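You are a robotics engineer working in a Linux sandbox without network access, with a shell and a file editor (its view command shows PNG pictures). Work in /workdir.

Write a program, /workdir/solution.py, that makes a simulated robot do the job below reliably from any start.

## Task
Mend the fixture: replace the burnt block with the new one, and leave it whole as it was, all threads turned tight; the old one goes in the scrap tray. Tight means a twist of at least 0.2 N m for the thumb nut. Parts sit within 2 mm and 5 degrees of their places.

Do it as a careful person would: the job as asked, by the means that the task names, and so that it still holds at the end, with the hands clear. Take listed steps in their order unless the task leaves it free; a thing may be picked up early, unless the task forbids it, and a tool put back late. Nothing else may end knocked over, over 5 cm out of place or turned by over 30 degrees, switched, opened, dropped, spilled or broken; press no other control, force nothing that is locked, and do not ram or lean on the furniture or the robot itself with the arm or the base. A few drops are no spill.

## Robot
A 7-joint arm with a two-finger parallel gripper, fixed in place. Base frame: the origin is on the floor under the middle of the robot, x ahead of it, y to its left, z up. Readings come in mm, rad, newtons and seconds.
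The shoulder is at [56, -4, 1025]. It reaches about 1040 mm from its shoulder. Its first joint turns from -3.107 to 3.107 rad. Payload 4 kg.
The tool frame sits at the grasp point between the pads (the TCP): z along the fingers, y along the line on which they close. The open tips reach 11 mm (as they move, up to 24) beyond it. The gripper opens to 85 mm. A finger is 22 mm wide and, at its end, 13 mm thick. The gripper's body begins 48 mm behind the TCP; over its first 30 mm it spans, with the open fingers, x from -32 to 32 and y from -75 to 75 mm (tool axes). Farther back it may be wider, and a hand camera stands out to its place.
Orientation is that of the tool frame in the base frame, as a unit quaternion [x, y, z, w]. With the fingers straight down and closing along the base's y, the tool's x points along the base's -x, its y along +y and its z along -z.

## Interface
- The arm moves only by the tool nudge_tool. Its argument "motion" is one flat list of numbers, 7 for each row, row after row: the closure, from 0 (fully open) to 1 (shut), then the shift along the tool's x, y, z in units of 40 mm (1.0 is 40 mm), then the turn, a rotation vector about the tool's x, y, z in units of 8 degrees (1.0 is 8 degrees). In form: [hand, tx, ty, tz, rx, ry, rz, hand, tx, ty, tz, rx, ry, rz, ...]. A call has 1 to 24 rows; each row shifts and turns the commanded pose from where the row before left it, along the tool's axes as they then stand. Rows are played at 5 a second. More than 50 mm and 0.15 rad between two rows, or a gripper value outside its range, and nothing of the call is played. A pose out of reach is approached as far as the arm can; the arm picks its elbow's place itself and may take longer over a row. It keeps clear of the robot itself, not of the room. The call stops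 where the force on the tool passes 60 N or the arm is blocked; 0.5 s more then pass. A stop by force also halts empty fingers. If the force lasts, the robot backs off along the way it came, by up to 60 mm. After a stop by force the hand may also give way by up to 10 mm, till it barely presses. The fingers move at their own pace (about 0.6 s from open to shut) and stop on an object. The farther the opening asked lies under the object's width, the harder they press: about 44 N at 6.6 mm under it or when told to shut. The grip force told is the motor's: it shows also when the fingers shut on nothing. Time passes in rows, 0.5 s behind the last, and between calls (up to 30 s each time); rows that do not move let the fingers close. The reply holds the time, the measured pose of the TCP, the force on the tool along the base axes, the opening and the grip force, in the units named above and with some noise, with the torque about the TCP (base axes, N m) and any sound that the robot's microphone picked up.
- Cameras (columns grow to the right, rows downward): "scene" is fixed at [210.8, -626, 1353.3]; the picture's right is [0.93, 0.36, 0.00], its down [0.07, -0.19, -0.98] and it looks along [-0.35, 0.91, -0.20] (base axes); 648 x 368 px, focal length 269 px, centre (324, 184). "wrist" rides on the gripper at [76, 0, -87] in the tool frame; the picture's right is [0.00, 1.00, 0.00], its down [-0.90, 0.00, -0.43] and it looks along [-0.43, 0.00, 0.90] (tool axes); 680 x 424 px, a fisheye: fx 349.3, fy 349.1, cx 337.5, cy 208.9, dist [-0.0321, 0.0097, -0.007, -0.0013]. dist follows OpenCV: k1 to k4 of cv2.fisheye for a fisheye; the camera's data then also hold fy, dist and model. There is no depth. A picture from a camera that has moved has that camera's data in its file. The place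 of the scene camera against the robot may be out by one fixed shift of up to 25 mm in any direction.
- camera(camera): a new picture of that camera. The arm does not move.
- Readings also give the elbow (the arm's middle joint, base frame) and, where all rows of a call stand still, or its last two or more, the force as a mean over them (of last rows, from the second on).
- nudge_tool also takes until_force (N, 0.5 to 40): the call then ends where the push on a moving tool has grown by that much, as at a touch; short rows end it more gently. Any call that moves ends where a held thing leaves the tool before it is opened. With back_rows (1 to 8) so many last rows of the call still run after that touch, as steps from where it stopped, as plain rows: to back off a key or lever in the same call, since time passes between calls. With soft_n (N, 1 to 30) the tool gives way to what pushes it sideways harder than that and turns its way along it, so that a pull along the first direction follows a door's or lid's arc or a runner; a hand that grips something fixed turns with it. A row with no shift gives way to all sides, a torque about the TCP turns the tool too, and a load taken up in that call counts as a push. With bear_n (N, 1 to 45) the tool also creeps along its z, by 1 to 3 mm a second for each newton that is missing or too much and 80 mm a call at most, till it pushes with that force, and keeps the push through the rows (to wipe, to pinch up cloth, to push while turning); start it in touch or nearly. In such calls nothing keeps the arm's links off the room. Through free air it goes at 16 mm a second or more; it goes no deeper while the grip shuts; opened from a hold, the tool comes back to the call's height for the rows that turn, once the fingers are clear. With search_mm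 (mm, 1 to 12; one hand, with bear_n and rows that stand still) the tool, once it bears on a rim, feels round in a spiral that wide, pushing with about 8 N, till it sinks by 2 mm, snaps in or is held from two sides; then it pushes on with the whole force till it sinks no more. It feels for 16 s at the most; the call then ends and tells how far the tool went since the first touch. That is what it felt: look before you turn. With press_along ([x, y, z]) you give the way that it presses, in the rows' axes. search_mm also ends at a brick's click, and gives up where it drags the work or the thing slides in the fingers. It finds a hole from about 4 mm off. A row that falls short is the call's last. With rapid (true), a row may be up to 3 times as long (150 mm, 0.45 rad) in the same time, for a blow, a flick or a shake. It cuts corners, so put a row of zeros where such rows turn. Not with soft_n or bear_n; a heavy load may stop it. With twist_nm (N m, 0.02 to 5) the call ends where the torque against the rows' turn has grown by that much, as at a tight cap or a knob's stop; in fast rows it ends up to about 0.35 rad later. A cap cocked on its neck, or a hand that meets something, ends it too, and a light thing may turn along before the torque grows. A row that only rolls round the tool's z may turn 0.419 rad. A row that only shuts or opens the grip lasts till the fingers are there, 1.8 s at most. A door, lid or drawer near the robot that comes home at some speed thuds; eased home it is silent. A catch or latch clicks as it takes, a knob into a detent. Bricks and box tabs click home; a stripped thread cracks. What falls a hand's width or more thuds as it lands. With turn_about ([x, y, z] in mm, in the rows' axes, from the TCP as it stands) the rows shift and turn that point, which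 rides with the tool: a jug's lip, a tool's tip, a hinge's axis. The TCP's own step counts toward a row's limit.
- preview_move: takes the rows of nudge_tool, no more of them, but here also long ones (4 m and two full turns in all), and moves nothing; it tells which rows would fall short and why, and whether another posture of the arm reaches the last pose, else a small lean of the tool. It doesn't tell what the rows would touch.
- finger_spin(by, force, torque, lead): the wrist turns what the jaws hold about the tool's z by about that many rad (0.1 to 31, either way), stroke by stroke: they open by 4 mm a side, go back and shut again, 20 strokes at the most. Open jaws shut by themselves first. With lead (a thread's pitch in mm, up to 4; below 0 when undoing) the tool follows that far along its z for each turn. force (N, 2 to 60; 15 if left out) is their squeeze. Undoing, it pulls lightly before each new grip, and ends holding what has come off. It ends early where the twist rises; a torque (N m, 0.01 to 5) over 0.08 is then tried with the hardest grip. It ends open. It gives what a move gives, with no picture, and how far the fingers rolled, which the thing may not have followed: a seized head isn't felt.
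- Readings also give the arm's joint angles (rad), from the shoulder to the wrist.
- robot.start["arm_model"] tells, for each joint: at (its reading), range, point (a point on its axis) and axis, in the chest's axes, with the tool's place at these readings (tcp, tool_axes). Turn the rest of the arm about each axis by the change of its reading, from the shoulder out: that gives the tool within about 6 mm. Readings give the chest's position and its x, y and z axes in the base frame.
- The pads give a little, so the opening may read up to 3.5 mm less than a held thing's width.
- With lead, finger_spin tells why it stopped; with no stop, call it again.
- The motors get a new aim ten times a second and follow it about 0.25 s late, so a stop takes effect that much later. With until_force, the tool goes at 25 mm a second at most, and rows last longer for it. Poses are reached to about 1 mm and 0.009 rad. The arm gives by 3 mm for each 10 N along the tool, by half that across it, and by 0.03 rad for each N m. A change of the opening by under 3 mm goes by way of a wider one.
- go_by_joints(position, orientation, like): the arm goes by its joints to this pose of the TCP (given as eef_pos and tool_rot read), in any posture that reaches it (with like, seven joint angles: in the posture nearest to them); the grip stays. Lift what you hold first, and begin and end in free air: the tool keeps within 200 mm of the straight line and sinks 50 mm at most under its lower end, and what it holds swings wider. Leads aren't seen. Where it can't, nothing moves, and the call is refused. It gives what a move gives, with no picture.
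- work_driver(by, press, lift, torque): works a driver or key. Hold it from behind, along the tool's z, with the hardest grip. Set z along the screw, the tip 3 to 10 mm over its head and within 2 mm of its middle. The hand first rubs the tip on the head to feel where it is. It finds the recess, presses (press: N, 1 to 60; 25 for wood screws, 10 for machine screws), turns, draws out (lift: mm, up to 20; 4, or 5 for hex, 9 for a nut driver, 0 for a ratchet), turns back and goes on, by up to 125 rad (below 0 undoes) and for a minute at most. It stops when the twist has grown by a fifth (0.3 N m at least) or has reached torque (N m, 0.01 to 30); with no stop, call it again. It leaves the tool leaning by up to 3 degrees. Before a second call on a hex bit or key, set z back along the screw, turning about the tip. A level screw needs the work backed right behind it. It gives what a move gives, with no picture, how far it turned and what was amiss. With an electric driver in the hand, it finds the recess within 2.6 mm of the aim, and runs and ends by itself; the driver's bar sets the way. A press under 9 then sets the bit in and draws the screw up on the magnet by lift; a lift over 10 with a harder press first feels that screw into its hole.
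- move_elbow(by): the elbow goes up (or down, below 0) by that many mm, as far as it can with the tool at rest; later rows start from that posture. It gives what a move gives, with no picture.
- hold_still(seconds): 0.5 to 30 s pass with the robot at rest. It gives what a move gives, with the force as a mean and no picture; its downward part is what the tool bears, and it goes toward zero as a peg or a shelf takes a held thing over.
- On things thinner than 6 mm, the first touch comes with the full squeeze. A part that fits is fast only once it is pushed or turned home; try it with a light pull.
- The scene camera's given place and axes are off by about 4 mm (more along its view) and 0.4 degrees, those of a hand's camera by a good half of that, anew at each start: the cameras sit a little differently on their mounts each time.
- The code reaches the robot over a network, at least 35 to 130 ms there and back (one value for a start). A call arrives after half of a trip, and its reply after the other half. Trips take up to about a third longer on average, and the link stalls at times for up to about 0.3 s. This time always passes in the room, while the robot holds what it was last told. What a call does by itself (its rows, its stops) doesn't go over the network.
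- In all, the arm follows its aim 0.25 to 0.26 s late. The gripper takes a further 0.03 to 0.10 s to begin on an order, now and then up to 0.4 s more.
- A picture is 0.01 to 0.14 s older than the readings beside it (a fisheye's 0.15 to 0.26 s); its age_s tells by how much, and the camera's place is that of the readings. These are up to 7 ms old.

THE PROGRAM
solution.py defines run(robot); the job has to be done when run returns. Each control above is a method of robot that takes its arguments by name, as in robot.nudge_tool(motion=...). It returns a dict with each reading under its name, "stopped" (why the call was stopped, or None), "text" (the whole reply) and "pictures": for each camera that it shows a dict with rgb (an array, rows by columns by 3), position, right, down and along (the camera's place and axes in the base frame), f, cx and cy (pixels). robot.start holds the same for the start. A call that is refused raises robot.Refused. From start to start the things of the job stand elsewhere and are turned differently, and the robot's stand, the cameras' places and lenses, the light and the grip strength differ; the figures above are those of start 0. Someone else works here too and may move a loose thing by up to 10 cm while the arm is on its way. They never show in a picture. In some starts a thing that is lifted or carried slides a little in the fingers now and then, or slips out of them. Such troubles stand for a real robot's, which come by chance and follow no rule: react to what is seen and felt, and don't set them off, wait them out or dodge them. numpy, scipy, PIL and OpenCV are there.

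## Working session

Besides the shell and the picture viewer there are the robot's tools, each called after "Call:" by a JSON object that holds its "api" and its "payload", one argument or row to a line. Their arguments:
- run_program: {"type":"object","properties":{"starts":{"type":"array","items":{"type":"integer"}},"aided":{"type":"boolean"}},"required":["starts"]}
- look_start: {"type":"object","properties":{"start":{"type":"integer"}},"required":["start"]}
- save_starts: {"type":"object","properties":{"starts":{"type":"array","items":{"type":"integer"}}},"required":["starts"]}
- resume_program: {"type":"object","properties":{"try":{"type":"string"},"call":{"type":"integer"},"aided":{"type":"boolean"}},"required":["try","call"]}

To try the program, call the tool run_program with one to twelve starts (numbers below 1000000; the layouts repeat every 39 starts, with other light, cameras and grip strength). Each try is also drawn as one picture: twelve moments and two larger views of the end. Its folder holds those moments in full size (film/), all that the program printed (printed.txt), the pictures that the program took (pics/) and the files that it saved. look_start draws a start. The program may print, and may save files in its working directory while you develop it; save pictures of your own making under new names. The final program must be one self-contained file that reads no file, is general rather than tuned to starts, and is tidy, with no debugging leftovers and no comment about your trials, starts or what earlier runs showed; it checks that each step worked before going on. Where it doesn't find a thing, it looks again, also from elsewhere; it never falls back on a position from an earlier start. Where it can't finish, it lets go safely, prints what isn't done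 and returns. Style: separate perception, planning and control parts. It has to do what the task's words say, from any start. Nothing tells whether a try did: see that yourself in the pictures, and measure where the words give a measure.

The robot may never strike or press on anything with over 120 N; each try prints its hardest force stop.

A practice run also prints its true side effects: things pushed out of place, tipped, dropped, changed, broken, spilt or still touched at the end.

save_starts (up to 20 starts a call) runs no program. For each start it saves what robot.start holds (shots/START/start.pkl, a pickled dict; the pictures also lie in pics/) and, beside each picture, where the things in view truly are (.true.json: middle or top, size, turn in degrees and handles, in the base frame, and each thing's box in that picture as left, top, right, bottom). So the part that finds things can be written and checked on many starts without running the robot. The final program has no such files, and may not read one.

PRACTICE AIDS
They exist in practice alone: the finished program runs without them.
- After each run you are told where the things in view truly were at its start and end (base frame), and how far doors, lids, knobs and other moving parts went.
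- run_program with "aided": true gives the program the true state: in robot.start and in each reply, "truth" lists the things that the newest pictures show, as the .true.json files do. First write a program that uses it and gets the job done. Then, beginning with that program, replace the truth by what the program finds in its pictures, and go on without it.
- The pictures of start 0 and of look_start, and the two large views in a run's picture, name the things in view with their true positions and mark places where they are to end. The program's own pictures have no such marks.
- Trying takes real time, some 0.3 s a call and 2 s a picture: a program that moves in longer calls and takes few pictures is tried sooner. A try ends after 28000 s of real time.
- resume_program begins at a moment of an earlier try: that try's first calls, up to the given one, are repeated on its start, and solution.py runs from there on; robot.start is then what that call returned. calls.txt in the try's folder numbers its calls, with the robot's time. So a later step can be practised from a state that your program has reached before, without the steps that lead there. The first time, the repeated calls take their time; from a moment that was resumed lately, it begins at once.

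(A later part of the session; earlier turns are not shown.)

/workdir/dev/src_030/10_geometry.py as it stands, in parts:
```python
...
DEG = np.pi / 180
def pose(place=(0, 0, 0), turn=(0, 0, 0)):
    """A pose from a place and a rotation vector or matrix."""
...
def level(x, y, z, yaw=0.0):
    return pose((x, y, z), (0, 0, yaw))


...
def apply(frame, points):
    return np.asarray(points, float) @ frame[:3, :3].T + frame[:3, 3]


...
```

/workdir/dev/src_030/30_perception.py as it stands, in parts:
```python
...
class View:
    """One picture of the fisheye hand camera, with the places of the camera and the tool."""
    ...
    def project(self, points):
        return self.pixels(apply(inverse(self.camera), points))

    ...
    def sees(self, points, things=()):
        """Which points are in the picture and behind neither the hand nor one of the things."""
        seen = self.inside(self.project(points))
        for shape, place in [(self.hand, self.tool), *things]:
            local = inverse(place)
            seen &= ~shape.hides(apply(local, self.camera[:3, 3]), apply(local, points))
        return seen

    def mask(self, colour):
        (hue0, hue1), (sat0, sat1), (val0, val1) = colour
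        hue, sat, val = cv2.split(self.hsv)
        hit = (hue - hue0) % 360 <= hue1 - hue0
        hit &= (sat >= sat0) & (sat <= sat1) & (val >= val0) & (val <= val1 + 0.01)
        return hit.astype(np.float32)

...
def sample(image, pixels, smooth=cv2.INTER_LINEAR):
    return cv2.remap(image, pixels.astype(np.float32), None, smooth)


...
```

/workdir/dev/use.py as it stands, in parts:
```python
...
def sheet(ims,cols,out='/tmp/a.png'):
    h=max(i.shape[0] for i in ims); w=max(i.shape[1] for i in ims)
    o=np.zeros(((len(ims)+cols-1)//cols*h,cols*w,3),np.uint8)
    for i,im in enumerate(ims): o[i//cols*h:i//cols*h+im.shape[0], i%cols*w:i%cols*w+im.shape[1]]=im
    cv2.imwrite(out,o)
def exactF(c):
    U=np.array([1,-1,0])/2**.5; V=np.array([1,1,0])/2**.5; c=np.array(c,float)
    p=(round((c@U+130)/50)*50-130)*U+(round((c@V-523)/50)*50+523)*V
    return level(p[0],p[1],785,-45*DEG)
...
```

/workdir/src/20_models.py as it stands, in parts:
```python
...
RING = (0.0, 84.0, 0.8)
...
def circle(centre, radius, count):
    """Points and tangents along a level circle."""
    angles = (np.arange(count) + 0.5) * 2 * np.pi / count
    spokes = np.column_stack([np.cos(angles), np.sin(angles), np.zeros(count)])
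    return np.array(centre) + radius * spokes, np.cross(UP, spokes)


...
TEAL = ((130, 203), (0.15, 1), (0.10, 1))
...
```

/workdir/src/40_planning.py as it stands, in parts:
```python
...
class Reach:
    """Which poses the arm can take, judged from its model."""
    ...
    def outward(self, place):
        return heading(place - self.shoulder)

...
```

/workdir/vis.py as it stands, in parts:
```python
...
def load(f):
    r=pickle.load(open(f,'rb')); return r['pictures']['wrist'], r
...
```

```bash
cd /workdir && cat src/50_control.py
```

```text
# ----------------------------------------------------------------------------------------------
# Control
# ----------------------------------------------------------------------------------------------

FULL_GAP = 85.0
GIVE = np.array([0.15, 0.15, 0.3])


class Unfinished(Exception):
    """The job cannot go on."""


class Stopped(Unfinished):
    """A move ended early or a step did not work out; it may be tried again."""


class Arm:
    """Moves the tool, always starting from its measured pose; load is the width of what it carries."""

    def __init__(self, robot):
        self.robot, self.reading = robot, robot.start
        self.reach = Reach(robot.start)
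        self.closure = 0.0
        self.load = None
        self.mount_error = np.eye(4)

    @property
    def tool(self):
        return pose(self.reading["eef_pos"], Rotation.from_quat(self.reading["tool_rot"]).as_matrix())

    @property
    def gap(self):
        return self.reading["finger_gap"]

    @property
    def bearing(self):
        last_joint = self.reading["joint angles"][6]
        return last_joint + wrap(self.reach.bearing(self.tool) - last_joint)

    def holds(self, width):
        return abs(self.gap - width) < 4.5 and self.reading["grip_force"] > 5

    def check_load(self):
        if self.load is not None and not self.holds(self.load):
            raise Stopped("the part left the fingers")

    def row(self, shift=(0, 0, 0), turn=(0, 0, 0)):
        return [self.closure, *(np.asarray(shift) / 40), *(np.asarray(turn) / (8 * DEG))]

    def rows_between(self, start, goal, step):
        turn = rotvec(inverse(start) @ goal)
        way = goal[:3, 3] - start[:3, 3]
        count = int(max(np.linalg.norm(way) / step, np.linalg.norm(turn) / 0.14)) + 1
        axes = [start[:3, :3] @ pose(turn=turn * k / count)[:3, :3] for k in range(count)]
        return [self.row(now.T @ way / count, turn / count) for now in axes]

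    def rows_to_roll(self, angle, rise=0.0, step=0.41):
        """Rows that turn the tool anticlockwise, seen from above, while it rises."""
        count = int(abs(angle) / step) + 1
        return [self.row((0, 0, -rise / count), (0, 0, -angle / count))] * count

    def play(self, rows, **options):
        """Plays the rows and tells whether they ran to their end."""
        for first in range(0, len(rows), 24):
            motion = [float(value) for row in rows[first:first + 24] for value in row]
            self.reading = self.robot.nudge_tool(motion=motion, **options)
            self.check_load()
            if self.reading["stopped"] or "out of reach" in self.reading["text"]:
                return False
        return True

    def move(self, goal, step=40.0, **options):
        """A straight move, after a roll the way round that the wrist allows."""
        roll = self.reach.bearing(goal) - self.bearing
        roll = roll if abs(roll) > 0.4 else 0.0
        rows = self.rows_to_roll(roll) if roll else []
        done = self.play(rows + self.rows_between(self.tool @ level(0, 0, 0, -roll), goal, step), **options)
        return done or (not options and "robot's body" in self.reading["text"] and self.go_round(goal))

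    def go_round(self, goal):
        """Goes on to the goal by the joints, which takes a raised elbow past the robot's own mast."""
        try:
            self.reading = self.robot.go_by_joints(position=goal[:3, 3].tolist(), like=self.reading["joint angles"],
                                                   orientation=Rotation.from_matrix(goal[:3, :3]).as_quat().tolist())
        except self.robot.Refused:
            return False
        self.check_load()
        return not self.reading["stopped"]

    def travel(self, goal, clear_height, step=40.0):
        """Goes to the goal by way of a height at which nothing is in the way."""
        now = self.tool
        if apart(now, goal) > 6 or np.linalg.norm(rotvec(inverse(now) @ goal)) > 0.1:
            if now[2, 3] < clear_height - 2:
                self.move(self.reach.leaned(shifted(now, (clear_height - now[2, 3]) * UP)), step)
            if goal[2, 3] < clear_height - 2:
                self.arrive(self.reach.leaned(shifted(goal, (clear_height - goal[2, 3]) * UP)), step)
        self.arrive(goal, step)

    def arrive(self, goal, step):
        if not self.move(goal, step):
            raise Stopped(self.reading["stopped"] or "the aim is out of reach")
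        for _ in range(3):
            if np.linalg.norm(self.tool[:3, 3] - goal[:3, 3]) < 8:
                return
            self.pause()
        raise Stopped("the arm fell short of its aim")

    def trim(self, goal, tolerance, tries=8):
        """Takes out what is left of a move's error, in steps smaller than that error."""
        for _ in range(tries):
            error = inverse(self.tool) @ goal
            shift, turn = error[:3, 3], rotvec(error)
            there = np.hypot(*shift[:2]) < tolerance and abs(shift[2]) < 1 and np.linalg.norm(turn) < 0.008
            if there or np.linalg.norm(self.reading["wrist_force"]) > 6:
                return
            self.play([self.row(0.7 * shift, 0.7 * turn), self.row()])

    def go_vertically(self, rise, force, step):
        """Moves up or down till the force is felt; tells whether the whole way was free."""
        now = self.tool
        return self.play(self.rows_between(now, shifted(now, rise * UP), step), until_force=force)

    def feel_for_hole(self):
        down = self.tool[:3, :3].T @ -UP
        self.play([self.row()] * 2, bear_n=8.0, search_mm=4.0, press_along=[float(x) for x in down])
        self.ease()

    def ease(self):
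        """Gives way to what is left of a load on the tool."""
        for _ in range(3):
            force = self.tool[:3, :3].T @ self.reading["wrist_force"]
            if np.linalg.norm(force) > 4:
                self.play([self.row(0.8 * GIVE * force), self.row()])

    def ask_gap(self, gap):
        """Sets the opening that the next rows ask for."""
        self.closure = float(np.clip(1 - gap / FULL_GAP, 0, 1))

    def set_gap(self, gap):
        self.ask_gap(gap)
        self.play([self.row()])

    def shut_gently(self):
        """Shuts the fingers step by step till they hold something."""
        while self.closure < 1 and self.reading["grip_force"] < 25:
            self.set_gap(FULL_GAP * (1 - self.closure) - 6)

    def pause(self):
        self.reading = self.robot.hold_still(seconds=0.5)

    def look(self):
        """A view from the hand camera, taken once the joints have come to rest."""
        for _ in range(6):
            before = np.array(self.reading["joint angles"])
            self.pause()
            self.check_load()
            if np.abs(self.reading["joint angles"] - before).max() < 0.0025:
                break
        picture = self.robot.camera(camera="wrist")["pictures"]["wrist"]
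        return View(picture, self.tool, self.gap, self.mount_error)
```

```bash
cd /workdir && cat src/60_job.py
```

```text
# ----------------------------------------------------------------------------------------------
# The job
# ----------------------------------------------------------------------------------------------

GOOD_FIT, CLEAR_FIT = 0.55, 0.78
SURE_ENOUGH, VERY_SURE = {PLATE: 0.5, NEW_BLOCK: 0.35, NUT: 0.3, OLD_BLOCK: 0.25}, 0.6
TRIES = 12
UPRIGHT = 5 * DEG
NUT_GAP = 34.5
PLATE_ENTRY, NUT_ENTRY = STUD_TOP - PLATE_Z, STUD_TOP - NUT_Z - THREAD_LENGTH
SEAT_TWIST, FINAL_TWIST, PROOF_TWIST = 0.18, 0.70, 0.35
SURVEY_LOOKS = ((0, 170, 30, 0), (-110, 90, 5, 0), (0, 90, 0, 0), (0, 80, 60, 25), (80, 80, 35, 25), (80, 90, 5, 0))


class Part:
    """place: where it is taken to be; rest: a flat place kept for it; astray: it may lie in any way."""

    def __init__(self, name, kind):
        self.name, self.kind = name, kind
        self.place, self.rest, self.astray = None, None, False

    def seen_at(self, place):
        """Takes a new measurement, keeping track of which end and face of the part is which.

        A plate that has tipped onto its edge has turned its top face the way that it went.
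        """
        way = place[:2, 3] - self.place[:2, 3] + 30 * self.place[:2, 2]
        if self.kind is PLATE and tilt(place) > 80 * DEG and place[:2, 2] @ way < 0:
            place = turned_over(place)
        self.place = max(equal_places(self.kind, place), key=lambda equal: equal[:3, 0] @ self.place[:3, 0])


class Job:
    def __init__(self, robot):
        self.arm = Arm(robot)
        self.reach = self.arm.reach
        self.fixture = None
        self.nuts = {-1: Part("left thumb nut", NUT), 1: Part("right thumb nut", NUT)}
        self.plate = Part("clamp plate", PLATE)
        self.old_block = Part("burnt block", OLD_BLOCK)
        self.new_block = Part("new block", NEW_BLOCK)
        self.tray = Part("scrap tray", TRAY)
        self.held, self.grip = None, None
        self.failed_grips = []

    def steps(self):
        """The steps of the job in their order, each with what it achieves."""
        steps = [("find the fixture, the new block and the tray", self.survey)]
        steps += [(f"take off the {nut.name}", lambda s=side: self.take_nut_off(s)) for side, nut in self.nuts.items()]
        steps += [("take off the clamp plate", lambda: self.put(self.plate, self.plate.rest)),
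                  ("put the burnt block in the scrap tray", self.scrap),
                  ("put the new block on its pins", lambda: self.put(self.new_block, self.fixture, PIN_TOP)),
                  ("put the clamp plate back", lambda: self.put(self.plate, self.plate_seat, PLATE_ENTRY))]
        steps += [(f"screw on the {nut.name}", lambda s=side: self.put_nut_on(s)) for side, nut in self.nuts.items()]
        steps += [(f"tighten the {nut.name}", lambda s=side: self.tighten(s)) for side, nut in self.nuts.items()]
        return steps + [("confirm that all parts are in their places", self.inspect)]

    # Places

    def on_fixture(self, x, y, z):
        return self.fixture @ pose((x, y, z))

    def nut_seat(self, side, rise=0.0):
        return self.on_fixture(side * STUD_X, 0, NUT_Z + rise)

    @property
    def plate_seat(self):
        return self.on_fixture(0, 0, PLATE_Z)

    @property
    def deck(self):
        return self.fixture[2, 3]

    @property
    def bench(self):
        return self.deck - DECK_HEIGHT

    def over_deck(self, place):
        x, y, _ = apply(inverse(self.fixture), place[:3, 3])
        return DECK[0] < x < DECK[1] and DECK[2] < y < DECK[3]

    def over_tray(self, place, margin=0.0):
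        if self.tray.place is None:
            return False
        local = apply(inverse(self.tray.place), place[:3, 3])
        return np.all(np.abs(local[:2]) < np.array(TRAY.outline) / 2 + margin)

    def floor_under(self, place):
        return self.deck if self.over_deck(place) else self.bench + TRAY_FLOOR * self.over_tray(place)

    def clear_height(self):
        """The tool's height at which the fingers and what they hold pass over the fixture."""
        below = FINGER_REACH if self.held is None else max(FINGER_REACH, self.grip[2, 3])
        over = 25 * any(part.astray for part in self.parts())
        return self.deck + NUT_Z + NUT.top + 5 + below + over

    def parts(self):
        return [*self.nuts.values(), self.plate, self.old_block, self.new_block, self.tray]

    def things(self, but=None):
        """The shapes that are known to lie about, with their poses."""
        others = [part for part in self.parts() if part not in (but, self.held) and part.place is not None]
        return [(BARE_FIXTURE, self.fixture)] + [(part.kind.shape, part.place) for part in others]

    def obstacles(self, but):
        return self.things(but) + [(GROUND, self.fixture)]

    def in_hand(self):
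        return [] if self.held is None else [(self.held.kind.shape, self.arm.tool @ self.grip)]

    # Looking

    def look_at(self, point, bearing, height, back=30.0, lean=0.0):
        """A view of the point from above, the tool so far over it and back from it."""
        way = self.reach.outward(point) + bearing
        place = point + height * UP - back * np.array([np.cos(way), np.sin(way), 0])
        self.arm.travel(self.reach.leaned(tool_down(place, way, lean)), self.clear_height())
        return self.arm.look()

    def look_outward(self, azimuth, radius, height):
        place = np.r_[self.reach.shoulder[:2] + radius * np.array([np.cos(azimuth), np.sin(azimuth)]), height]
        now = self.arm.tool
        if now[2, 3] < height - 5:
            self.arm.move(self.reach.leaned(shifted(now, (height - now[2, 3]) * UP)))
        goal = tool_down(place, azimuth, 32 * DEG)
        for _ in range(4):
            swing = wrap(azimuth - self.reach.outward(self.arm.tool[:3, 3]))
            back = swing - np.clip(swing, -60 * DEG, 60 * DEG)
            self.arm.move(level(*self.reach.shoulder, -back) @ shifted(goal, -self.reach.shoulder))
            if back == 0:
                break
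        return self.arm.look()

    def search_fixture(self):
        """Looks round from high up till two views from different places agree on the fixture."""
        height = max(self.arm.tool[2, 3], self.reach.shoulder[2] + 75)
        view = self.arm.look()
        found = find_fixture(view)
        rows, columns = np.nonzero(view.mask(BLUE) * (view.hsv[..., 1] > 0.35))
        if found:
            hint = found[0][:3, 3]
        elif len(rows) > 200:
            hint = view.camera[:3, 3] + 450 * view.ray((np.median(columns), np.median(rows)))
        else:
            hint = self.arm.tool[:3, 3]
        for radius in (430, 330, 530):
            for offset in (0, 35, -35, 70, -70, 105, -105):
                azimuth = np.clip(self.reach.outward(hint) + offset * DEG, *AZIMUTH_RANGE)
                for first in find_fixture(self.look_outward(azimuth, radius, height)):
                    azimuth = self.reach.outward(first[:3, 3]) - 10 * DEG
                    view = self.look_outward(azimuth, radius + 20, height)
                    for second in find_fixture(view):
                        if np.linalg.norm(first[:3, 3] - second[:3, 3]) < 12:
                            return second, view
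        raise Unfinished("the fixture was not found")

    def survey(self):
        self.fixture, overview = self.search_fixture()
        for _ in range(3):
            middle = apply(self.fixture, (0, 50, 0))
            views = [self.look_at(middle, bearing * DEG, height, back, lean * DEG)
                     for bearing, height, back, lean in SURVEY_LOOKS]
            self.fixture, self.arm.mount_error, support = calibrate(views, self.fixture)
            note("calibrated", support, self.fixture[:3, 3], heading(self.fixture[:3, 0]) / DEG, self.arm.mount_error[:3, 3], rotvec(self.arm.mount_error) / DEG)
            if support > 0.8:
                break
        else:
            raise Unfinished("the fixture could not be measured")
        for side, nut in self.nuts.items():
            nut.place, nut.rest = self.nut_seat(side), self.on_fixture(side * 36, 90, 0)
        self.plate.place, self.plate.rest = self.plate_seat, self.on_fixture(0, 50, GUIDE_TOP)
        self.old_block.place = self.fixture
        overview.camera = overview.stated @ self.arm.mount_error
        for part in (self.tray, self.new_block):
            part.place = self.spot(part, overview, self.fixture[:3, 3], 520, CLEAR_FIT)
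            if part.place is None:
                self.search(part)
        self.new_block.rest = self.new_block.place

    def spot(self, part, view, middle, radius, least=GOOD_FIT):
        """The pose at which the view shows the part lying within the radius, or None."""
        kind, others, found = part.kind, self.things(but=part), []
        if kind is TRAY:
            return find_tray(view, self.bench, middle, radius, others + self.in_hand())
        if part.place is not None:
            found.append(fit_resting([view], kind, part.place, others))
            if found[0][1] > CLEAR_FIT:
                note("spot", part.name, "as expected", found[0][1], self.describe(found[0][0]))
                return found[0][0]
        patches = self.patches(part, [view], [view.mask(kind.colour)], middle, radius)
        found += [fit_resting([view], kind, patch, others) for patch in patches
                  if self.on_floor(part, patch, view) and not self.over_tray(patch, 8)]
        note("spot", part.name, [(round(s, 2), self.describe(p)) for p, s in found])
        place, support = max(found, key=lambda fit: fit[1], default=(None, 0))
        return place if support > least else None

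    def patches(self, part, views, masks, middle, radius):
        """Where the masks show something like the part, at the height of the bench or of the deck."""
        return [patch for floor in (self.bench, self.deck)
                for patch in colour_patches(views, masks, part.kind, floor, middle, radius)
                if not self.is_twin(part, patch)]

    def is_twin(self, part, place):
        return any(nut is not part and nut.kind is part.kind and apart(nut.place, place) < 18
                   for nut in self.nuts.values())

    def on_floor(self, part, place, view):
        """Whether a place is on the deck, in the tray or on the bench's mat."""
        if abs(self.floor_under(place) - place[2, 3]) > TRAY_FLOOR + 1:
            return False
        around = apply(place, circle((0, 0, 0), max(part.kind.outline) / 2 + 12, 24)[0])
        return self.over_deck(place) or self.over_tray(place) or view.share(TEAL, around) > 0.3

    def wide_views(self, part):
        """Views from over the part's last place, then from all round the fixture, each with its middle."""
        middle = apply(self.fixture, (0, 50, 0))
        looks = [(middle, bearing * DEG, 160, 20, 35 * DEG) for bearing in (-90, 0, 90)]
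        looks += [(middle, bearing * DEG, 200, 0, 0) for bearing in (0, -100)]
        if part.place is not None:
            looks = [(np.r_[part.place[:2, 3], self.deck], 0, 130, 40, 10 * DEG)] + looks
        return ((self.look_at(*look), look[0]) for look in looks)

    def search(self, part):
        """Finds a part that stands upright somewhere on the bench."""
        for least in (CLEAR_FIT, GOOD_FIT):
            for view, middle in self.wide_views(part):
                place = self.spot(part, view, middle, 520, least)
                if place is not None:
                    part.place = place
                    return
        raise Unfinished(f"the {part.name} was not found")

    def examine(self, part, hint):
        """The pose of a part that lies near the hint in any way, as seen from four sides, or None."""
        self.arm.ask_gap(FULL_GAP)
        middle = np.r_[hint[:2, 3], self.deck]
        bearings = np.array([-135, -45, 45, 135]) * DEG * (1 if self.arm.bearing < 0 else -1)
        views = [self.look_at(middle, bearing, self.clear_height() - self.deck, -10) for bearing in bearings]
        self.follow_nuts(views, but=part)
        return self.make_out(part, views, hint)

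    def make_out(self, part, views, hint):
        """The pose that the views make surest for the part, at the hint or at a patch of its colour, or None."""
        masks = [likeness(view, part.kind, self.fixture) for view in views]
        patches = sorted(self.patches(part, views, masks, hint[:3, 3], 130), key=lambda patch: apart(patch, hint))
        tried, best = [], (None, SURE_ENOUGH[part.kind])
        for patch in [hint, *patches]:
            point = np.r_[patch[:2, 3], self.floor_under(patch) + 12]
            if best[1] < VERY_SURE and len(tried) < 6 and all(np.linalg.norm(point - other) > 12 for other in tried):
                tried.append(point)
                place, sureness = find_lying(views, masks, part.kind, point, self.things(part), self.fixture)
                note("examined", part.name, self.describe(patch), self.describe(place), sureness)
                if sureness > best[1] and not self.is_twin(part, place):
                    best = place, sureness
        return best[0]

    def locate(self, part):
        """Finds a part that has gone astray: near its last place, else wherever its colour shows."""
        def hints():
            yield part.place
            for view, middle in self.wide_views(part):
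                patches = self.patches(part, [view], [likeness(view, part.kind, self.fixture)], middle, 400)
                patches = [patch for patch in patches
                           if apart(patch, part.place) < 250 and self.on_floor(part, patch, view)]
                yield from sorted(patches, key=lambda patch: apart(patch, part.place))[:3]

        part.astray, tried = True, []
        for hint in hints():
            if all(apart(hint, other) > 30 for other in tried):
                tried.append(hint)
                place = self.examine(part, hint)
                if place is not None and apart(place, hint) > 50:
                    place = self.examine(part, place)
                if place is not None:
                    return part.seen_at(place)
        raise Unfinished(f"the {part.name} was not found")

    def loose_nuts(self):
        return [nut for side, nut in self.nuts.items()
                if nut is not self.held and apart(nut.place, self.nut_seat(side)) > 8]

    def follow_nuts(self, views, but=None):
        """Notes where the views show the nuts that lie about, in case they were moved."""
        for nut in self.loose_nuts():
            if nut is not but:
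                seen = [self.spot(nut, view, nut.place[:3, 3], 130) for view in views]
                nut.place = min((place for place in seen if place is not None),
                                key=lambda place: apart(place, nut.place), default=nut.place)

    def describe(self, place):  # dev
        local = inverse(self.fixture) @ place  # dev
        return f"({local[0, 3]:.1f},{local[1, 3]:.1f},{local[2, 3]:.1f} yaw {heading(local[:3, 0]) / DEG:.1f} tilt {tilt(local) / DEG:.1f} ends {np.arcsin(local[2, 0]) / DEG:.0f})"  # dev
< truncated lines 293-371 >
...arm.tool), arm.gap, arm.reading["grip_force"], arm.reading["wrist_force"])
        if not arm.holds(way.width):
            raise Stopped(f"the {part.name} is not between the fingers")
        self.take(part, inverse(arm.tool) @ way.gripped_place)

    def lay_out(self, part):
        """Sets a pinched part on its flat place so that it drops upright, or at least nearer to that."""
        arm = self.arm
        part.astray = True
        goal = plan_lay_out(part.kind, self.grip, arm.load, part.rest, self.obstacles(part), self.reach, arm.bearing)
        note("lay out", self.describe(goal), self.describe(goal @ self.grip))
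        try:
            if not arm.go_vertically(10, 20, 3):
                raise Stopped(f"the {part.name} did not come up")
            self.withdraw()
            arm.travel(shifted(goal, 15 * UP), self.clear_height(), 20)
            arm.go_vertically(-25, 4, 2)
            note("laid", self.describe(arm.tool @ self.grip), arm.reading["wrist_force"])
        finally:
            self.release()
        arm.move(arm.tool @ pose((0, 0, -40)), 4, until_force=10)

    def check_grip(self):
        """Measures how the part lies in the fingers."""
        before = self.grip  # dev
        self.grip = find_grip(self.arm.look(), self.held.kind, self.grip)
        note("grip", self.held.name, self.grip[:3, 3], self.grip[:3, 3] - before[:3, 3], rotvec(self.grip @ inverse(before)) / DEG)

    def tool_for(self, place):
        """The tool pose that brings the held part to the place: the plate as it was, else with the least turn."""
        def cost(equal):
            bearing = self.reach.bearing(equal @ inverse(self.grip))
            reversed_plate = self.held is self.plate and equal[:3, 0] @ place[:3, 0] < 0
            return abs(bearing - self.arm.bearing) + 10 * reversed_plate + 100 * (abs(bearing) > BEARING_LIMIT)

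        return min(equal_places(self.held.kind, place), key=cost) @ inverse(self.grip)

    def set_down(self, place, entry):
        """Lowers the held part and tells whether it got to the place; pins or studs begin 'entry' over that."""
        arm = self.arm

        def aim(height):
            return self.reach.leaned(self.tool_for(shifted(place, height * UP)))

        def height():
            return (arm.tool @ self.grip)[2, 3] - place[2, 3]

        def lower():
            arm.go_vertically(-height() - 6, 5, 1.5)
            self.check_grip()
            note("lowered", self.describe(arm.tool @ self.grip), arm.reading["wrist_force"])

        arm.travel(aim(max(entry + 12, 16)), self.clear_height(), 25)
        self.check_grip()
        if arm.move(aim(entry + 3), 3, until_force=5) and entry:
            arm.trim(aim(entry + 3), 0.35)
        note("hover", self.describe(arm.tool @ self.grip), arm.reading["wrist_force"])
        lower()
        if entry and height() > 2.2:
            arm.feel_for_hole()
            note("felt", self.describe(arm.tool @ self.grip), arm.reading["wrist_force"])
            lower()
        return height() < (3.0 if entry else 6.0)

    def release(self):
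        """Opens the fingers a little and notes where the part was left."""
        part, self.held, self.arm.load = self.held, None, None
        part.place = self.arm.tool @ self.grip
        self.arm.set_gap(self.arm.gap + 9)

    def withdraw(self):
        """Takes the hand up to the clear height and sets it upright there."""
        arm, now = self.arm, self.arm.tool
        if now[2, 3] < self.clear_height():
            arm.move(self.reach.leaned(shifted(now, (self.clear_height() - now[2, 3]) * UP)), 15)
        upright = self.reach.leaned(tool_down(arm.tool[:3, 3], heading(now[:3, 0])))
        if np.linalg.norm(rotvec(inverse(now) @ upright)) > 15 * DEG:
            arm.move(upright)

    def recover(self):
        """After a step that failed: lets go of what is not held properly, and backs off upward."""
        arm = self.arm
        arm.pause()
        if self.held is not None and not arm.holds(arm.load):
            self.held.astray = True
            self.release()
        elif self.held is None and arm.reading["grip_force"] > 2:
            arm.set_gap(arm.gap + 9)
        try:
            self.withdraw()
        except Stopped:
            self.recover()

    def persist(self, attempt, failure):
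        """Repeats an attempt till it reports success; after a mishap the hand is first taken clear."""
        for _ in range(TRIES):
            try:
                if attempt():
                    return
            except Stopped as mishap:
                note("MISHAP", mishap, self.arm.reading["text"])
                self.recover()
        raise Unfinished(failure)

    def put(self, part, place, entry=0.0):
        """Brings a part to a place and sees that it lies there."""
        def is_there():
            askew = wrap(heading(part.place[:3, 0]) - heading(place[:3, 0]), np.pi) * bool(part.kind.symmetry)
            near = apart(part.place, place) < (1.8 if entry else 6) and abs(part.place[2, 3] - place[2, 3]) < 1.5
            return near and tilt(part.place) < 3 * DEG and abs(askew) < (4 if entry else 8) * DEG

        def attempt():
            if self.held is not part:
                self.find(part)
                if is_there():
                    return True
                if part.kind is not NUT:
                    self.clear_way(part, place)
                self.pick(part)
            if not self.set_down(place, entry):
                self.make_room(part, place)
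                return False
            self.release()
            self.withdraw()
            part.place = level(*part.place[:2, 3], place[2, 3], heading(part.place[:3, 0]))
            seen = self.spot(part, self.arm.look(), place[:3, 3], 130)
            if seen is not None:
                part.seen_at(seen)
            part.astray = seen is None or not is_there()
            return not part.astray

        self.persist(attempt, f"the {part.name} could not be put in its place")
        part.astray = False

    def make_room(self, part, place):
        """After a part would not go down: lays it aside and takes away any nut that is in its way."""
        note("NO ROOM", part.name)
        self.withdraw()
        if place is not part.rest:
            self.set_down(part.rest, 0.0)
        elif part is self.plate:
            self.set_down(self.plate_seat, PLATE_ENTRY)
        else:
            self.set_down(self.on_fixture(0, 115, 0), 0.0)
        self.release()
        part.astray = True
        self.withdraw()
        self.follow_nuts([self.look_at(place[:3, 3], bearing * DEG, 110) for bearing in (-60, 60)], but=part)
        self.clear_way(part, place)

    def clear_way(self, part, place):
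        """Takes back to its rest any nut that is known to stand where the part may go, unless the part is on it."""
        for nut in self.loose_nuts():
            to_part, *to_goals = (part.kind.shape.distances(apply(inverse(at), nut.place[None, :3, 3]))[0]
                                  for at in (part.place, place, part.rest))
            if nut is not part and apart(nut.place, nut.rest) > 6 and to_part > 14 and min(to_goals) < 40:
                self.put(nut, nut.rest)

    def scrap(self):
        """Lays the burnt block in the tray, wherever that stands by then."""
        block = self.old_block

        def attempt():
            if block.astray and self.scrapped():
                return True
            if self.held is not block:
                self.find(block)
                self.pick(block)
            self.look_for_tray()
            yaw = heading((self.arm.tool @ self.grip)[:3, 0])
            if not self.set_down(level(*block.rest[:3, 3], yaw), 0.0):
                raise Stopped("the burnt block met something over the tray")
            self.release()
            self.withdraw()
            block.astray = not self.scrapped()
            return not block.astray

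        self.persist(attempt, "the burnt block could not be laid in the tray")
        block.astray = False

    def scrapped(self):
        """Whether the tray is seen to hold something of the block's size."""
        view = self.look_for_tray()
        note("in the tray", filled_area(view, self.tray.place))
        return filled_area(view, self.tray.place) > 400

    def look_for_tray(self):
        """A view of the tray from above, after following it to where it now stands."""
        for _ in range(3):
            middle = np.r_[self.tray.place[:2, 3], self.deck]
            view = self.look_at(middle, self.arm.bearing, self.clear_height() - self.deck + 35, 35)
            place = self.spot(self.tray, view, middle, 220)
            note("tray", place is not None and self.describe(place))
            if place is None:
                self.search(self.tray)
                continue
            moved, self.tray.place = apart(place, self.tray.place), place
            self.old_block.rest = shifted(place, TRAY_FLOOR * UP)
            if moved < 25:
                return view
        raise Stopped("the scrap tray could not be made out from near by")

    # The thumb nuts

    def grip_nut(self, side, bearing):
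        """Shuts the fingers on a nut on its stud, true to the stud's axis."""
        arm, point = self.arm, apply(self.nuts[side].place, (0, 0, NUT.tips + FINGER_REACH))
        tool = self.reach.leaned(tool_down(point, self.reach.outward(point) + bearing))
        arm.ask_gap(NUT_GAP)
        if apart(arm.tool, tool) > 4 or arm.tool[2, 3] > tool[2, 3] + 8:
            above = shifted(tool, (NUT.top - NUT.tips + 5) * UP)
            arm.travel(above, self.clear_height())
            arm.trim(above, 0.8)
            if not arm.move(tool, 4, until_force=6):
                raise Stopped("the fingers met something beside the nut")
        else:
            arm.play([arm.row()] + arm.rows_to_roll(self.reach.bearing(tool) - arm.bearing) + [arm.row()])
        arm.trim(tool, 0.6, 4)
        arm.set_gap(0)
        if not arm.holds(NUT.widths[0]):
            raise Stopped(f"the {self.nuts[side].name} is not between the fingers")

    def turn_nut(self, side, angle, step=0.41, press=0.0, **options):
        """Turns the gripped nut, following its thread; tells whether the twist ended the turn."""
        arm, before = self.arm, self.arm.bearing
        rows = [arm.row((0, 0, press))] if press else []
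        arm.play(rows + arm.rows_to_roll(angle, angle * PITCH / (2 * np.pi), step), **options)
        rise = self.rise(side) + (arm.bearing - before) * PITCH / (2 * np.pi)
        self.nuts[side].place = self.nut_seat(side, np.clip(rise, 0, THREAD_LENGTH))
        note("turn", round((arm.bearing - before) / DEG), bool(arm.reading["stopped"]), self.describe(arm.tool), arm.reading["wrist_force"], arm.reading["moment"], arm.reading["grip_force"])
        return "torque" in (arm.reading["stopped"] or "")

    def rise(self, side):
        """How far up its thread a nut is reckoned to be."""
        return self.nuts[side].place[2, 3] - self.nut_seat(side)[2, 3]

    def take_nut_off(self, side):
        nut = self.nuts[side]

        def attempt():
            for _ in range(14):
                self.grip_nut(side, -SWEEP)
                gripped = inverse(self.arm.tool) @ nut.place
                self.turn_nut(side, 2 * SWEEP)
                if self.rise(side) > THREAD_LENGTH - 0.3 and self.arm.go_vertically(4, 4, 1):
                    self.take(nut, squared_up(NUT, gripped))
                    return True
            raise Unfinished(f"the {nut.name} does not come off")

        self.persist(attempt, f"the {nut.name} could not be unscrewed")
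        self.put(nut, nut.rest)

    def put_nut_on(self, side):
        nut = self.nuts[side]

        def attempt():
            for _ in range(16):
                self.grip_nut(side, SWEEP)
                press = 1.5 * (self.rise(side) > THREAD_LENGTH - 1.2 * PITCH)
                if self.turn_nut(side, -2 * SWEEP, press=press, twist_nm=SEAT_TWIST) and self.rise(side) < 1.5:
                    return True
            raise Unfinished(f"the {nut.name} does not run down its thread")

        start = self.nut_seat(side, THREAD_LENGTH)
        self.put(nut, start, NUT_ENTRY)
        nut.place = start
        self.persist(attempt, f"the {nut.name} could not be screwed on")
        nut.place = self.nut_seat(side)
        self.arm.set_gap(NUT_GAP)

    def tighten(self, side):
        """Turns the nut finger-tight, then proves with a fresh grip that it resists a set twist."""
        def attempt():
            for angle, twist in ((50, FINAL_TWIST), (30, FINAL_TWIST), (20, PROOF_TWIST)):
                self.grip_nut(side, 30 * DEG)
                resisted = self.turn_nut(side, -angle * DEG, 2.5 * DEG, twist_nm=twist)
            return resisted

        self.persist(attempt, f"the {self.nuts[side].name} does not get tight")
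        self.arm.set_gap(NUT_GAP)

    def inspect(self):
        """Sees that the burnt block is in the tray, the new one under the plate and the nuts down."""
        self.withdraw()
        self.old_block.astray = True
        self.scrap()
        views = [self.look_at(self.fixture[:3, 3], bearing * DEG, 100, 30, 15 * DEG) for bearing in (-40, 50)]
        seats = [(self.plate, self.plate_seat)] + [(nut, self.nut_seat(side)) for side, nut in self.nuts.items()]
        for part, seat in seats:
            seen, support = fit_pose(views, part.kind.shape, seat, (2, 2, 2, 0.02, 0.02, 0.02), self.things(part))
            note("final", part.name, support, self.describe(seen))
            if support < GOOD_FIT or apart(seen, seat) > 2 or abs(seen[2, 3] - seat[2, 3]) > 2.5:
                raise Unfinished(f"the {part.name} is not seen in its place")
        note("orange", [view.share(ORANGE, apply(self.fixture, circle((0, 0, 19), 7, 16)[0])) for view in views])
        if max(view.share(ORANGE, apply(self.fixture, circle((0, 0, 19), 7, 16)[0])) for view in views) < 0.5:
            raise Unfinished("the new block is not seen in the plate's window")

    def let_go(self):
        """Sets down whatever is held where the hand is, and takes the hand away."""
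        arm = self.arm
        width, arm.load = arm.load, None
        if self.held is not None and arm.holds(width):
            arm.go_vertically(self.bench - 3 - (arm.tool @ self.grip)[2, 3], 4, 2)
        self.held = None
        arm.set_gap(min(arm.gap + 9, FULL_GAP))
        if self.fixture is not None:
            self.withdraw()


def run(robot):
    job = Job(robot)
    steps = job.steps()
    for index, (_, step) in enumerate(steps):
        note("STEP", steps[index][0], job.arm.reading["t"])
        try:
            step()
        except (Unfinished, robot.Refused) as trouble:
            job.let_go()
            print(f"Stopped: {trouble}. Not done: {'; '.join(name for name, _ in steps[index:])}.")
            return
    print("The fixture is mended.")
```

```bash
cd /workdir && sed -n 288,378p src/60_job.py; cat dev/harness.py; ls shots | wc -l; ls shots/2000 shots/2000/pics; cat shots/2000/pics/000_wrist.true.json | head -c 2500
```

```text
                                key=lambda place: apart(place, nut.place), default=nut.place)

    def describe(self, place):  # dev
        local = inverse(self.fixture) @ place  # dev
        return f"({local[0, 3]:.1f},{local[1, 3]:.1f},{local[2, 3]:.1f} yaw {heading(local[:3, 0]) / DEG:.1f} tilt {tilt(local) / DEG:.1f} ends {np.arcsin(local[2, 0]) / DEG:.0f})"  # dev

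    # Picking and placing

    def plan_grasp(self, part):
        """The grip with room for the fingers that asks the least of the wrist."""
        others = self.obstacles(part)

        def cost(way):
            tool, width = way
            turn = abs(self.reach.bearing(tool) - self.arm.bearing)
            room = -1 if is_among(tool, self.failed_grips[1:]) else min(finger_room(tool, width + 11, others), 4)
            return 0.2 * turn + 1.5 * (width != part.kind.widths[0]) - room

        return min(grasps(part.kind, part.place, self.floor_under(part.place), self.reach, 0.0), key=cost)

    def find(self, part):
        """Brings the hand over the part and measures how it lies."""
        for _ in range(0 if part.astray else 4):
            tool, width = self.plan_grasp(part)
            self.arm.ask_gap(width + 11)
            over = max(part.place[2, 3] + part.kind.top + 10 + FINGER_REACH, self.clear_height())
            self.arm.travel(self.reach.leaned(shifted(tool, (over - tool[2, 3]) * UP)), self.clear_height())
            expected, place = part.place, self.spot(part, self.arm.look(), part.place[:3, 3], 130)
            if place is None:
                break
            part.seen_at(place)
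            if apart(place, expected) < 4:
                return
        self.locate(part)

    def pick(self, part):
        """Grips a part that has just been measured and lifts it."""
        arm = self.arm
        tool, width = self.plan_grasp(part)
        cramped = finger_room(tool, width + 11, self.obstacles(part)) < (0 if self.failed_grips else -1.5)
        if cramped or tilt(part.place) > UPRIGHT or is_among(tool, self.failed_grips[1:]):
            self.pinch(part)
            self.lay_out(part)
            raise Stopped(f"the {part.name} had to be laid out first")
        arm.ask_gap(width + 11)
        above = shifted(tool, (part.place[2, 3] + part.kind.top + 6 + FINGER_REACH - tool[2, 3]) * UP)
        arm.travel(above, arm.tool[2, 3])
        arm.trim(above, 0.7)
        part.astray = True
        self.failed_grips.append(tool)
        if not arm.move(tool, 4, until_force=6):
            raise Stopped(f"the fingers met something beside the {part.name}")
        arm.trim(tool, 0.5, 4)
        arm.set_gap(width - 11)
        note("pick", part.name, self.describe(arm.tool), arm.gap, arm.reading["grip_force"])
        if not arm.holds(width):
            raise Stopped(f"the {part.name} is not between the fingers")
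        self.take(part, squared_up(part.kind, inverse(arm.tool) @ part.place))
        if not arm.go_vertically(part.kind.top + 14 if part is self.plate else 12, 20, 4):
            raise Stopped(f"the {part.name} did not come up")

    def take(self, part, grip):
        self.held, self.grip, self.arm.load = part, grip, self.arm.gap
        part.astray, self.failed_grips = False, []

    def pinch(self, part):
        """Grips a part that leans, has toppled or lies close to something."""
        arm, scene = self.arm, (part.place, self.obstacles(part), self.reach, self.failed_grips)
        way = plan_plate_pinch(*scene) if part is self.plate else plan_pinch(part.kind, *scene)
        if way is None:
            raise Unfinished(f"the {part.name} lies where the fingers cannot grip it")
        note("pinch", self.describe(way.tool), way.opening, way.cost)
        self.failed_grips.append(way.tool)
        arm.ask_gap(way.opening)
        far, near = (way.tool @ pose((0, 0, -back)) for back in (40, 14))
        arm.travel(self.reach.leaned(far), self.clear_height(), 25)
        if arm.move(near, 4, until_force=6):
            arm.trim(near, 0.5)
            arm.move(way.tool, 2, until_force=6)
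        if np.linalg.norm(arm.tool[:3, 3] - way.tool[:3, 3]) > 3:
            raise Stopped(f"the fingers met something beside the {part.name}")
        arm.trim(way.tool, 0.4, 4)
        arm.shut_gently()
        note("pinched", self.describe(arm.tool), arm.gap, arm.reading["grip_force"], arm.reading["wrist_force"])
        if not arm.holds(way.width):
            raise Stopped(f"the {part.name} is not between the fingers")
        self.take(part, inverse(arm.tool) @ way.gripped_place)

    def lay_out(self, part):
        """Sets a pinched part on its flat place so that it drops upright, or at least nearer to that."""
        arm = self.arm


# ---- development harness
import pickle as _pickle
_LOG = None
def note(*a):
    def f(x):
        if isinstance(x, np.ndarray): return np.array2string(x, precision=2, suppress_small=True)
        if isinstance(x, float): return f"{x:.2f}"
        return str(x).replace("\n", " | ").split("| joint angles")[0] if isinstance(x, str) else str(x)
    if _LOG: print(f"[{_LOG.n}]", *map(f, a), file=_LOG.txt, flush=True)
class _Tap:
    def __init__(s, robot):
        s.r = robot; s.start = robot.start; s.Refused = robot.Refused; s.n = 0
        s.txt = open("notes.txt", "w"); s.f = open("log.pkl", "wb"); s.keep("start", {}, robot.start)
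    def keep(s, name, k, r):
        r = dict(r)
        if r.get("pictures"):
            r["pictures"] = {c: {**p, "rgb": cv2.imencode(".png", p["rgb"])[1]} for c, p in r["pictures"].items()}
        _pickle.dump((name, k, r), s.f); s.f.flush()
    def __getattr__(s, name):
        def call(**k):
            r = getattr(s.r, name)(**k); s.n += 1; s.keep(name, k, r)
            odd = [x for x in r if x not in _USUAL and not x.startswith("stopped in")]
            if odd: note("KEYS", {x: r[x] for x in odd})
            if r.get("stopped") and "as much as was asked" not in r["stopped"] and "amount asked" not in r["stopped"]: note("STOPPED", r["stopped"])
            return r
        return call
_USUAL = {'stopped','text','t','eef_pos','tool_rot','wrist_force','mean force','moment','finger_gap','grip_force','joint angles','elbow',"joints allow a turn about the tool's z of",'chest position','chest axes','truth','pictures','taken'}
_run = run
def run(robot):
    global _LOG
    _LOG = _Tap(robot)
    _run(_LOG)
199
shots/2000:
pics
start.pkl

shots/2000/pics:
000_scene.json
000_scene.png
000_scene.true.json
000_wrist.json
000_wrist.png
000_wrist.true.json
{"time_s": 0.0, "things": [{"name": "new block", "centre": [413.0, 580.0, 763.0], "size": [52.0, 22.0, 26.0], "yaw": -36.0, "tilt": 0, "foot_top_z": [750.0, 776.0], "box": [399, 337, 428, 361]}, {"name": "clamp plate", "centre": [243.0, 639.0, 795.0], "size": [120.0, 36.0, 8.0], "yaw": -45.0, "tilt": 0, "foot_top_z": [791.0, 799.0], "box": [433, 257, 511, 314]}, {"name": "thumb nut", "centre": [210.0, 671.0, 807.0], "size": [27.0, 27.0, 17.0], "yaw": -45.0, "tilt": 0, "foot_top_z": [799.0, 816.0], "box": [493, 266, 511, 285]}, {"name": "thumb nut", "centre": [275.0, 606.0, 807.0], "size": [27.0, 27.0, 17.0], "yaw": -45.0,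 "tilt": 0, "foot_top_z": [799.0, 816.0], "box": [439, 306, 456, 325]}, {"name": "burnt block", "centre": [243.0, 639.0, 798.0], "size": [52.0, 22.0, 26.0], "yaw": -45.0, "tilt": 0, "foot_top_z": [785.0, 811.0]}, {"name": "scrap tray", "top": [486.0, 464.0, 754.0], "size": [114.0, 144.0], "yaw": -42.0}]}
```

```bash
cd /workdir && cat > dev/casts.py <<'EOF'
exec(open('/workdir/dev/use.py').read())
import os
rows=[]
for s in sorted(int(d) for d in os.listdir('/workdir/shots') if d.isdigit()):
    S=pickle.load(open(f'/workdir/shots/{s}/start.pkl','rb'))
    T=json.load(open(f'/workdir/shots/{s}/pics/000_wrist.true.json'))['things']
    try: T2=json.load(open(f'/workdir/shots/{s}/pics/000_scene.true.json'))['things']
    except Exception: T2=[]
    v=View(S['pictures']['wrist'],pose(S['eef_pos'],Rotation.from_quat(S['tool_rot']).as_matrix()),S['finger_gap'],np.eye(4))
    R=Reach(S)
    d=dict(s=s,az=R.outward(np.array(S['eef_pos']))/DEG,z=S['eef_pos'][2],ez=S['elbow'][2])
    allT=T+T2
    pl=[t for t in allT if t['name']=='clamp plate']
    if pl:
        c=np.array(pl[0]['centre']); d['faz']=R.outward(c)/DEG; d['fr']=np.hypot(*(c-R.shoulder)[:2])
    def med(points,things=()):
        ok=v.sees(points,things)
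        if ok.mean()<0.5: return None
        px=v.project(points[ok]); h=sample(v.hsv,px[None],cv2.INTER_NEAREST)[0]; h[:,0]=(h[:,0]+60)%360-60
        return np.median(h,0)
    if pl:
        F=exactF(pl[0]['centre'][:2]+[0])  if False else level(*pl[0]['centre'][:2],785,-45*DEG)
        d['deck']=med(apply(F,circle(RING,34,24)[0]))
        d['plate']=med(apply(F,np.array([(x,y,13.8) for x in (-26,-22,-18,18,22,26) for y in (-8,0,8)])))
        d['ring']=med(apply(F,circle(RING,15,16)[0]))
        d['nut']=med(apply(F,np.vstack([circle((x,0,30),8,12)[0] for x in (-46,46)])))
    for t in allT:
        if t['name']=='new block' and 'nb' not in d:
            P=level(*t['centre'][:2],750,t['yaw']*DEG)
            d['nb']=med(apply(P,np.array([(x,y,19) for x in (-8,0,8) for y in (-4,0,4)])))
        if t['name']=='scrap tray' and 'tray' not in d:
            P=level(*t['top'][:2],750,t['yaw']*DEG)
            d['tray']=med(apply(P,np.array([(x,y,4) for x in range(-40,41,10) for y in range(-40,41,10)])))
    teal=v.mask(TEAL)>0
    d['teal']=np.median(v.hsv[teal],0) if teal.sum()>3000 else None
    g=cv2.cvtColor(v.rgb,cv2.COLOR_RGB2GRAY); hp=g-cv2.GaussianBlur(g,(0,0),1.5)
    d['noise']=float(np.median(np.abs(hp))); d['sharp']=float(np.percentile(np.abs(hp),99.5)); d['mean']=float(g.mean())
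    rows.append(d)
pickle.dump(rows,open('/tmp/casts.pkl','wb'))
for key in ('deck','plate','ring','nut','nb','tray','teal'):
    A=[(r['s'],*r[key]) for r in rows if r.get(key) is not None]; A=np.array(A)
    print(key,len(A))
    for j,n in ((1,'hue'),(2,'sat'),(3,'val')):
        o=np.argsort(A[:,j]); print('   ',n,' '.join(f'{A[i,j]:.2f}({A[i,0]:.0f})' for i in o[:5]),'| med %.2f |'%np.median(A[:,j]),' '.join(f'{A[i,j]:.2f}({A[i,0]:.0f})' for i in o[-5:]))
for key in ('az','z','ez','faz','fr','noise','sharp','mean'):
    A=np.array([(r['s'],r[key]) for r in rows if key in r]); o=np.argsort(A[:,1])
    print(key,' '.join(f'{A[i,1]:.1f}({A[i,0]:.0f})' for i in o[:6]),'| med %.1f |'%np.median(A[:,1]),' '.join(f'{A[i,1]:.1f}({A[i,0]:.0f})' for i in o[-6:]))
EOF
python3 dev/casts.py
```

```text
deck 129
    hue 209.87(2057) 210.56(2036) 211.33(34) 211.44(6) 211.57(2116) | med 216.31 | 220.72(2159) 220.84(28) 221.41(8) 224.14(2130) 261.85(2067)
    sat 0.05(2067) 0.15(2130) 0.17(28) 0.22(2129) 0.22(2023) | med 0.33 | 0.48(2105) 0.48(2115) 0.48(2005) 0.50(17) 0.54(2144)
    val 0.39(16) 0.47(2057) 0.50(2036) 0.50(4) 0.53(2103) | med 0.66 | 0.81(2058) 0.82(2141) 0.84(2050) 0.85(2003) 0.86(2129)
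plate 139
    hue -31.65(2134) -30.22(21) -21.07(2029) -14.52(2159) -11.12(2058) | med 81.32 | 241.97(2156) 241.98(2128) 244.18(2043) 254.85(2049) 265.91(2148)
    sat 0.00(2137) 0.00(2022) 0.00(2056) 0.00(2133) 0.00(23) | med 0.03 | 0.31(2072) 0.32(2102) 0.36(2077) 0.41(2062) 0.48(28)
    val 0.50(2057) 0.56(16) 0.61(18) 0.66(2031) 0.68(2125) | med 0.95 | 1.00(2133) 1.00(2100) 1.00(2021) 1.00(2060) 1.00(2055)
ring 128
    hue 20.97(2005) 22.10(0) 22.37(2057) 24.76(2018) 25.24(2144) | med 37.27 | 57.52(2032) 58.76(2003) 58.77(2147) 59.25(2129) 59.76(2050)
    sat 0.10(2129) 0.10(28) 0.13(2147) 0.15(2050) 0.16(2023) | med 0.46 | 0.70(2008) 0.71(2047) 0.71(2014) 0.73(2081) 0.74(2036)
    val 0.56(16) 0.62(2057) 0.64(2005) 0.71(2108) 0.72(0) | med 0.98 | 1.00(2054) 1.00(2074) 1.00(2133) 1.00(2003) 1.00(2050)
nut 141
    hue -6.67(2084) -3.64(31) -3.39(0) -2.64(2144) -2.60(2148) | med 1.79 | 4.25(10) 4.40(2002) 4.66(2129) 4.79(2045) 6.36(2067)
    sat 0.37(2084) 0.45(2140) 0.45(2129) 0.47(2060) 0.48(2090) | med 0.62 | 0.72(2037) 0.73(2046) 0.74(2081) 0.74(2049) 0.79(2057)
    val 0.45(16) 0.57(2115) 0.59(2057) 0.60(31) 0.61(18) | med 0.77 | 0.92(2050) 0.93(2056) 0.97(2129) 0.98(2111) 0.98(2003)
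nb 144
    hue 25.14(20) 25.74(8) 26.80(2018) 27.51(4) 28.00(25) | med 30.68 | 35.11(2083) 35.27(2113) 35.73(2129) 38.12(2089) 38.38(2138)
    sat 0.39(2138) 0.48(22) 0.49(2114) 0.49(2117) 0.53(2062) | med 0.70 | 0.83(2120) 0.84(2071) 0.84(2046) 0.85(2010) 0.86(2037)
    val 0.44(16) 0.59(31) 0.60(2006) 0.60(2115) 0.62(2053) | med 0.79 | 0.96(2003) 0.97(2129) 0.97(2058) 0.98(2089) 0.99(15)
tray 123
    hue 37.74(20) 41.24(4) 41.42(8) 42.14(13) 42.34(2018) | med 46.01 | 50.07(2032) 50.21(2016) 51.17(2123) 51.21(2129) 51.41(2038)
    sat 0.61(2038) 0.61(22) 0.62(31) 0.62(28) 0.62(2117) | med 0.78 | 0.89(8) 0.89(2104) 0.90(2143) 0.90(2037) 0.91(2071)
    val 0.62(2115) 0.65(2125) 0.67(2066) 0.67(2006) 0.68(2103) | med 0.84 | 1.00(2003) 1.00(2058) 1.00(2129) 1.00(2089) 1.00(2038)
teal 199
    hue 150.82(20) 159.63(15) 161.56(2044) 163.87(2020) 164.43(2004) | med 174.43 | 182.65(17) 183.72(2141) 184.76(2144) 185.17(2084) 186.29(31)
    sat 0.44(20) 0.47(2058) 0.47(2067) 0.47(2038) 0.48(2012) | med 0.57 | 0.65(2048) 0.67(2088) 0.67(2087) 0.67(2144) 0.67(2115)
    val 0.29(16) 0.39(4) 0.41(2115) 0.41(2110) 0.41(18) | med 0.53 | 0.71(2058) 0.71(2089) 0.74(2129) 0.75(2111) 0.77(2038)
az 7.1(0) 8.3(2102) 10.2(29) 15.3(2032) 16.7(2004) 16.7(33) | med 64.4 | 114.1(2025) 115.0(2073) 115.3(2138) 115.9(27) 116.6(2045) 125.2(2040)
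z 1011.1(2063) 1011.5(14) 1012.7(2057) 1012.7(2132) 1012.8(16) 1012.9(2009) | med 1065.1 | 1119.4(2002) 1119.4(2058) 1120.5(12) 1120.5(2003) 1120.6(2076) 1120.7(2091)
ez 1376.1(27) 1380.4(0) 1384.5(2040) 1386.4(26) 1391.8(33) 1395.1(2073) | med 1426.7 | 1443.4(11) 1443.7(2137) 1443.8(2143) 1444.1(10) 1445.9(2100) 1446.0(12)
faz 63.0(2070) 63.0(2031) 63.0(3) 63.0(2148) 63.0(2109) 64.7(25) | med 74.0 | 85.9(2104) 85.9(2001) 85.9(2118) 85.9(2079) 85.9(37) 85.9(2157)
fr 463.5(2018) 463.6(2096) 463.6(2135) 463.7(29) 463.8(2057) 484.8(18) | med 574.9 | 664.7(31) 664.8(2039) 664.8(2048) 664.8(2137) 664.8(2156) 665.0(2117)
noise 0.6(2114) 0.6(2005) 0.6(16) 0.6(26) 0.6(2062) 0.6(27) | med 0.7 | 0.8(2081) 0.8(2121) 0.8(2159) 0.8(2086) 0.8(2129) 0.8(2141)
sharp 12.4(16) 15.3(2005) 15.9(2114) 16.0(26) 17.8(2138) 18.8(2098) | med 30.8 | 46.7(2047) 46.9(2158) 47.7(2032) 49.4(2081) 49.6(2129) 49.7(2043)
mean 50.6(16) 62.9(2148) 64.4(2110) 69.6(2096) 69.7(18) 69.8(30) | med 94.9 | 124.7(15) 127.4(2003) 130.7(2129) 136.5(2089) 139.4(2058) 141.1(2038)
```

```bash
cd /workdir && cat > /tmp/v.py <<'EOF'
exec(open('/workdir/dev/use.py').read())
ims=[]
for s in map(int,sys.argv[1:]):
    im=cv2.imread(f'/workdir/shots/{s}/pics/000_wrist.png'); cv2.putText(im,str(s),(5,25),0,0.9,(255,255,255),2); ims.append(im)
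sheet(ims,3)
EOF
python3 /tmp/v.py 2067 2130 2138 2129 2084 2038 2089 2058 2062 2057 2114 2005
```

```text
(no output)
```

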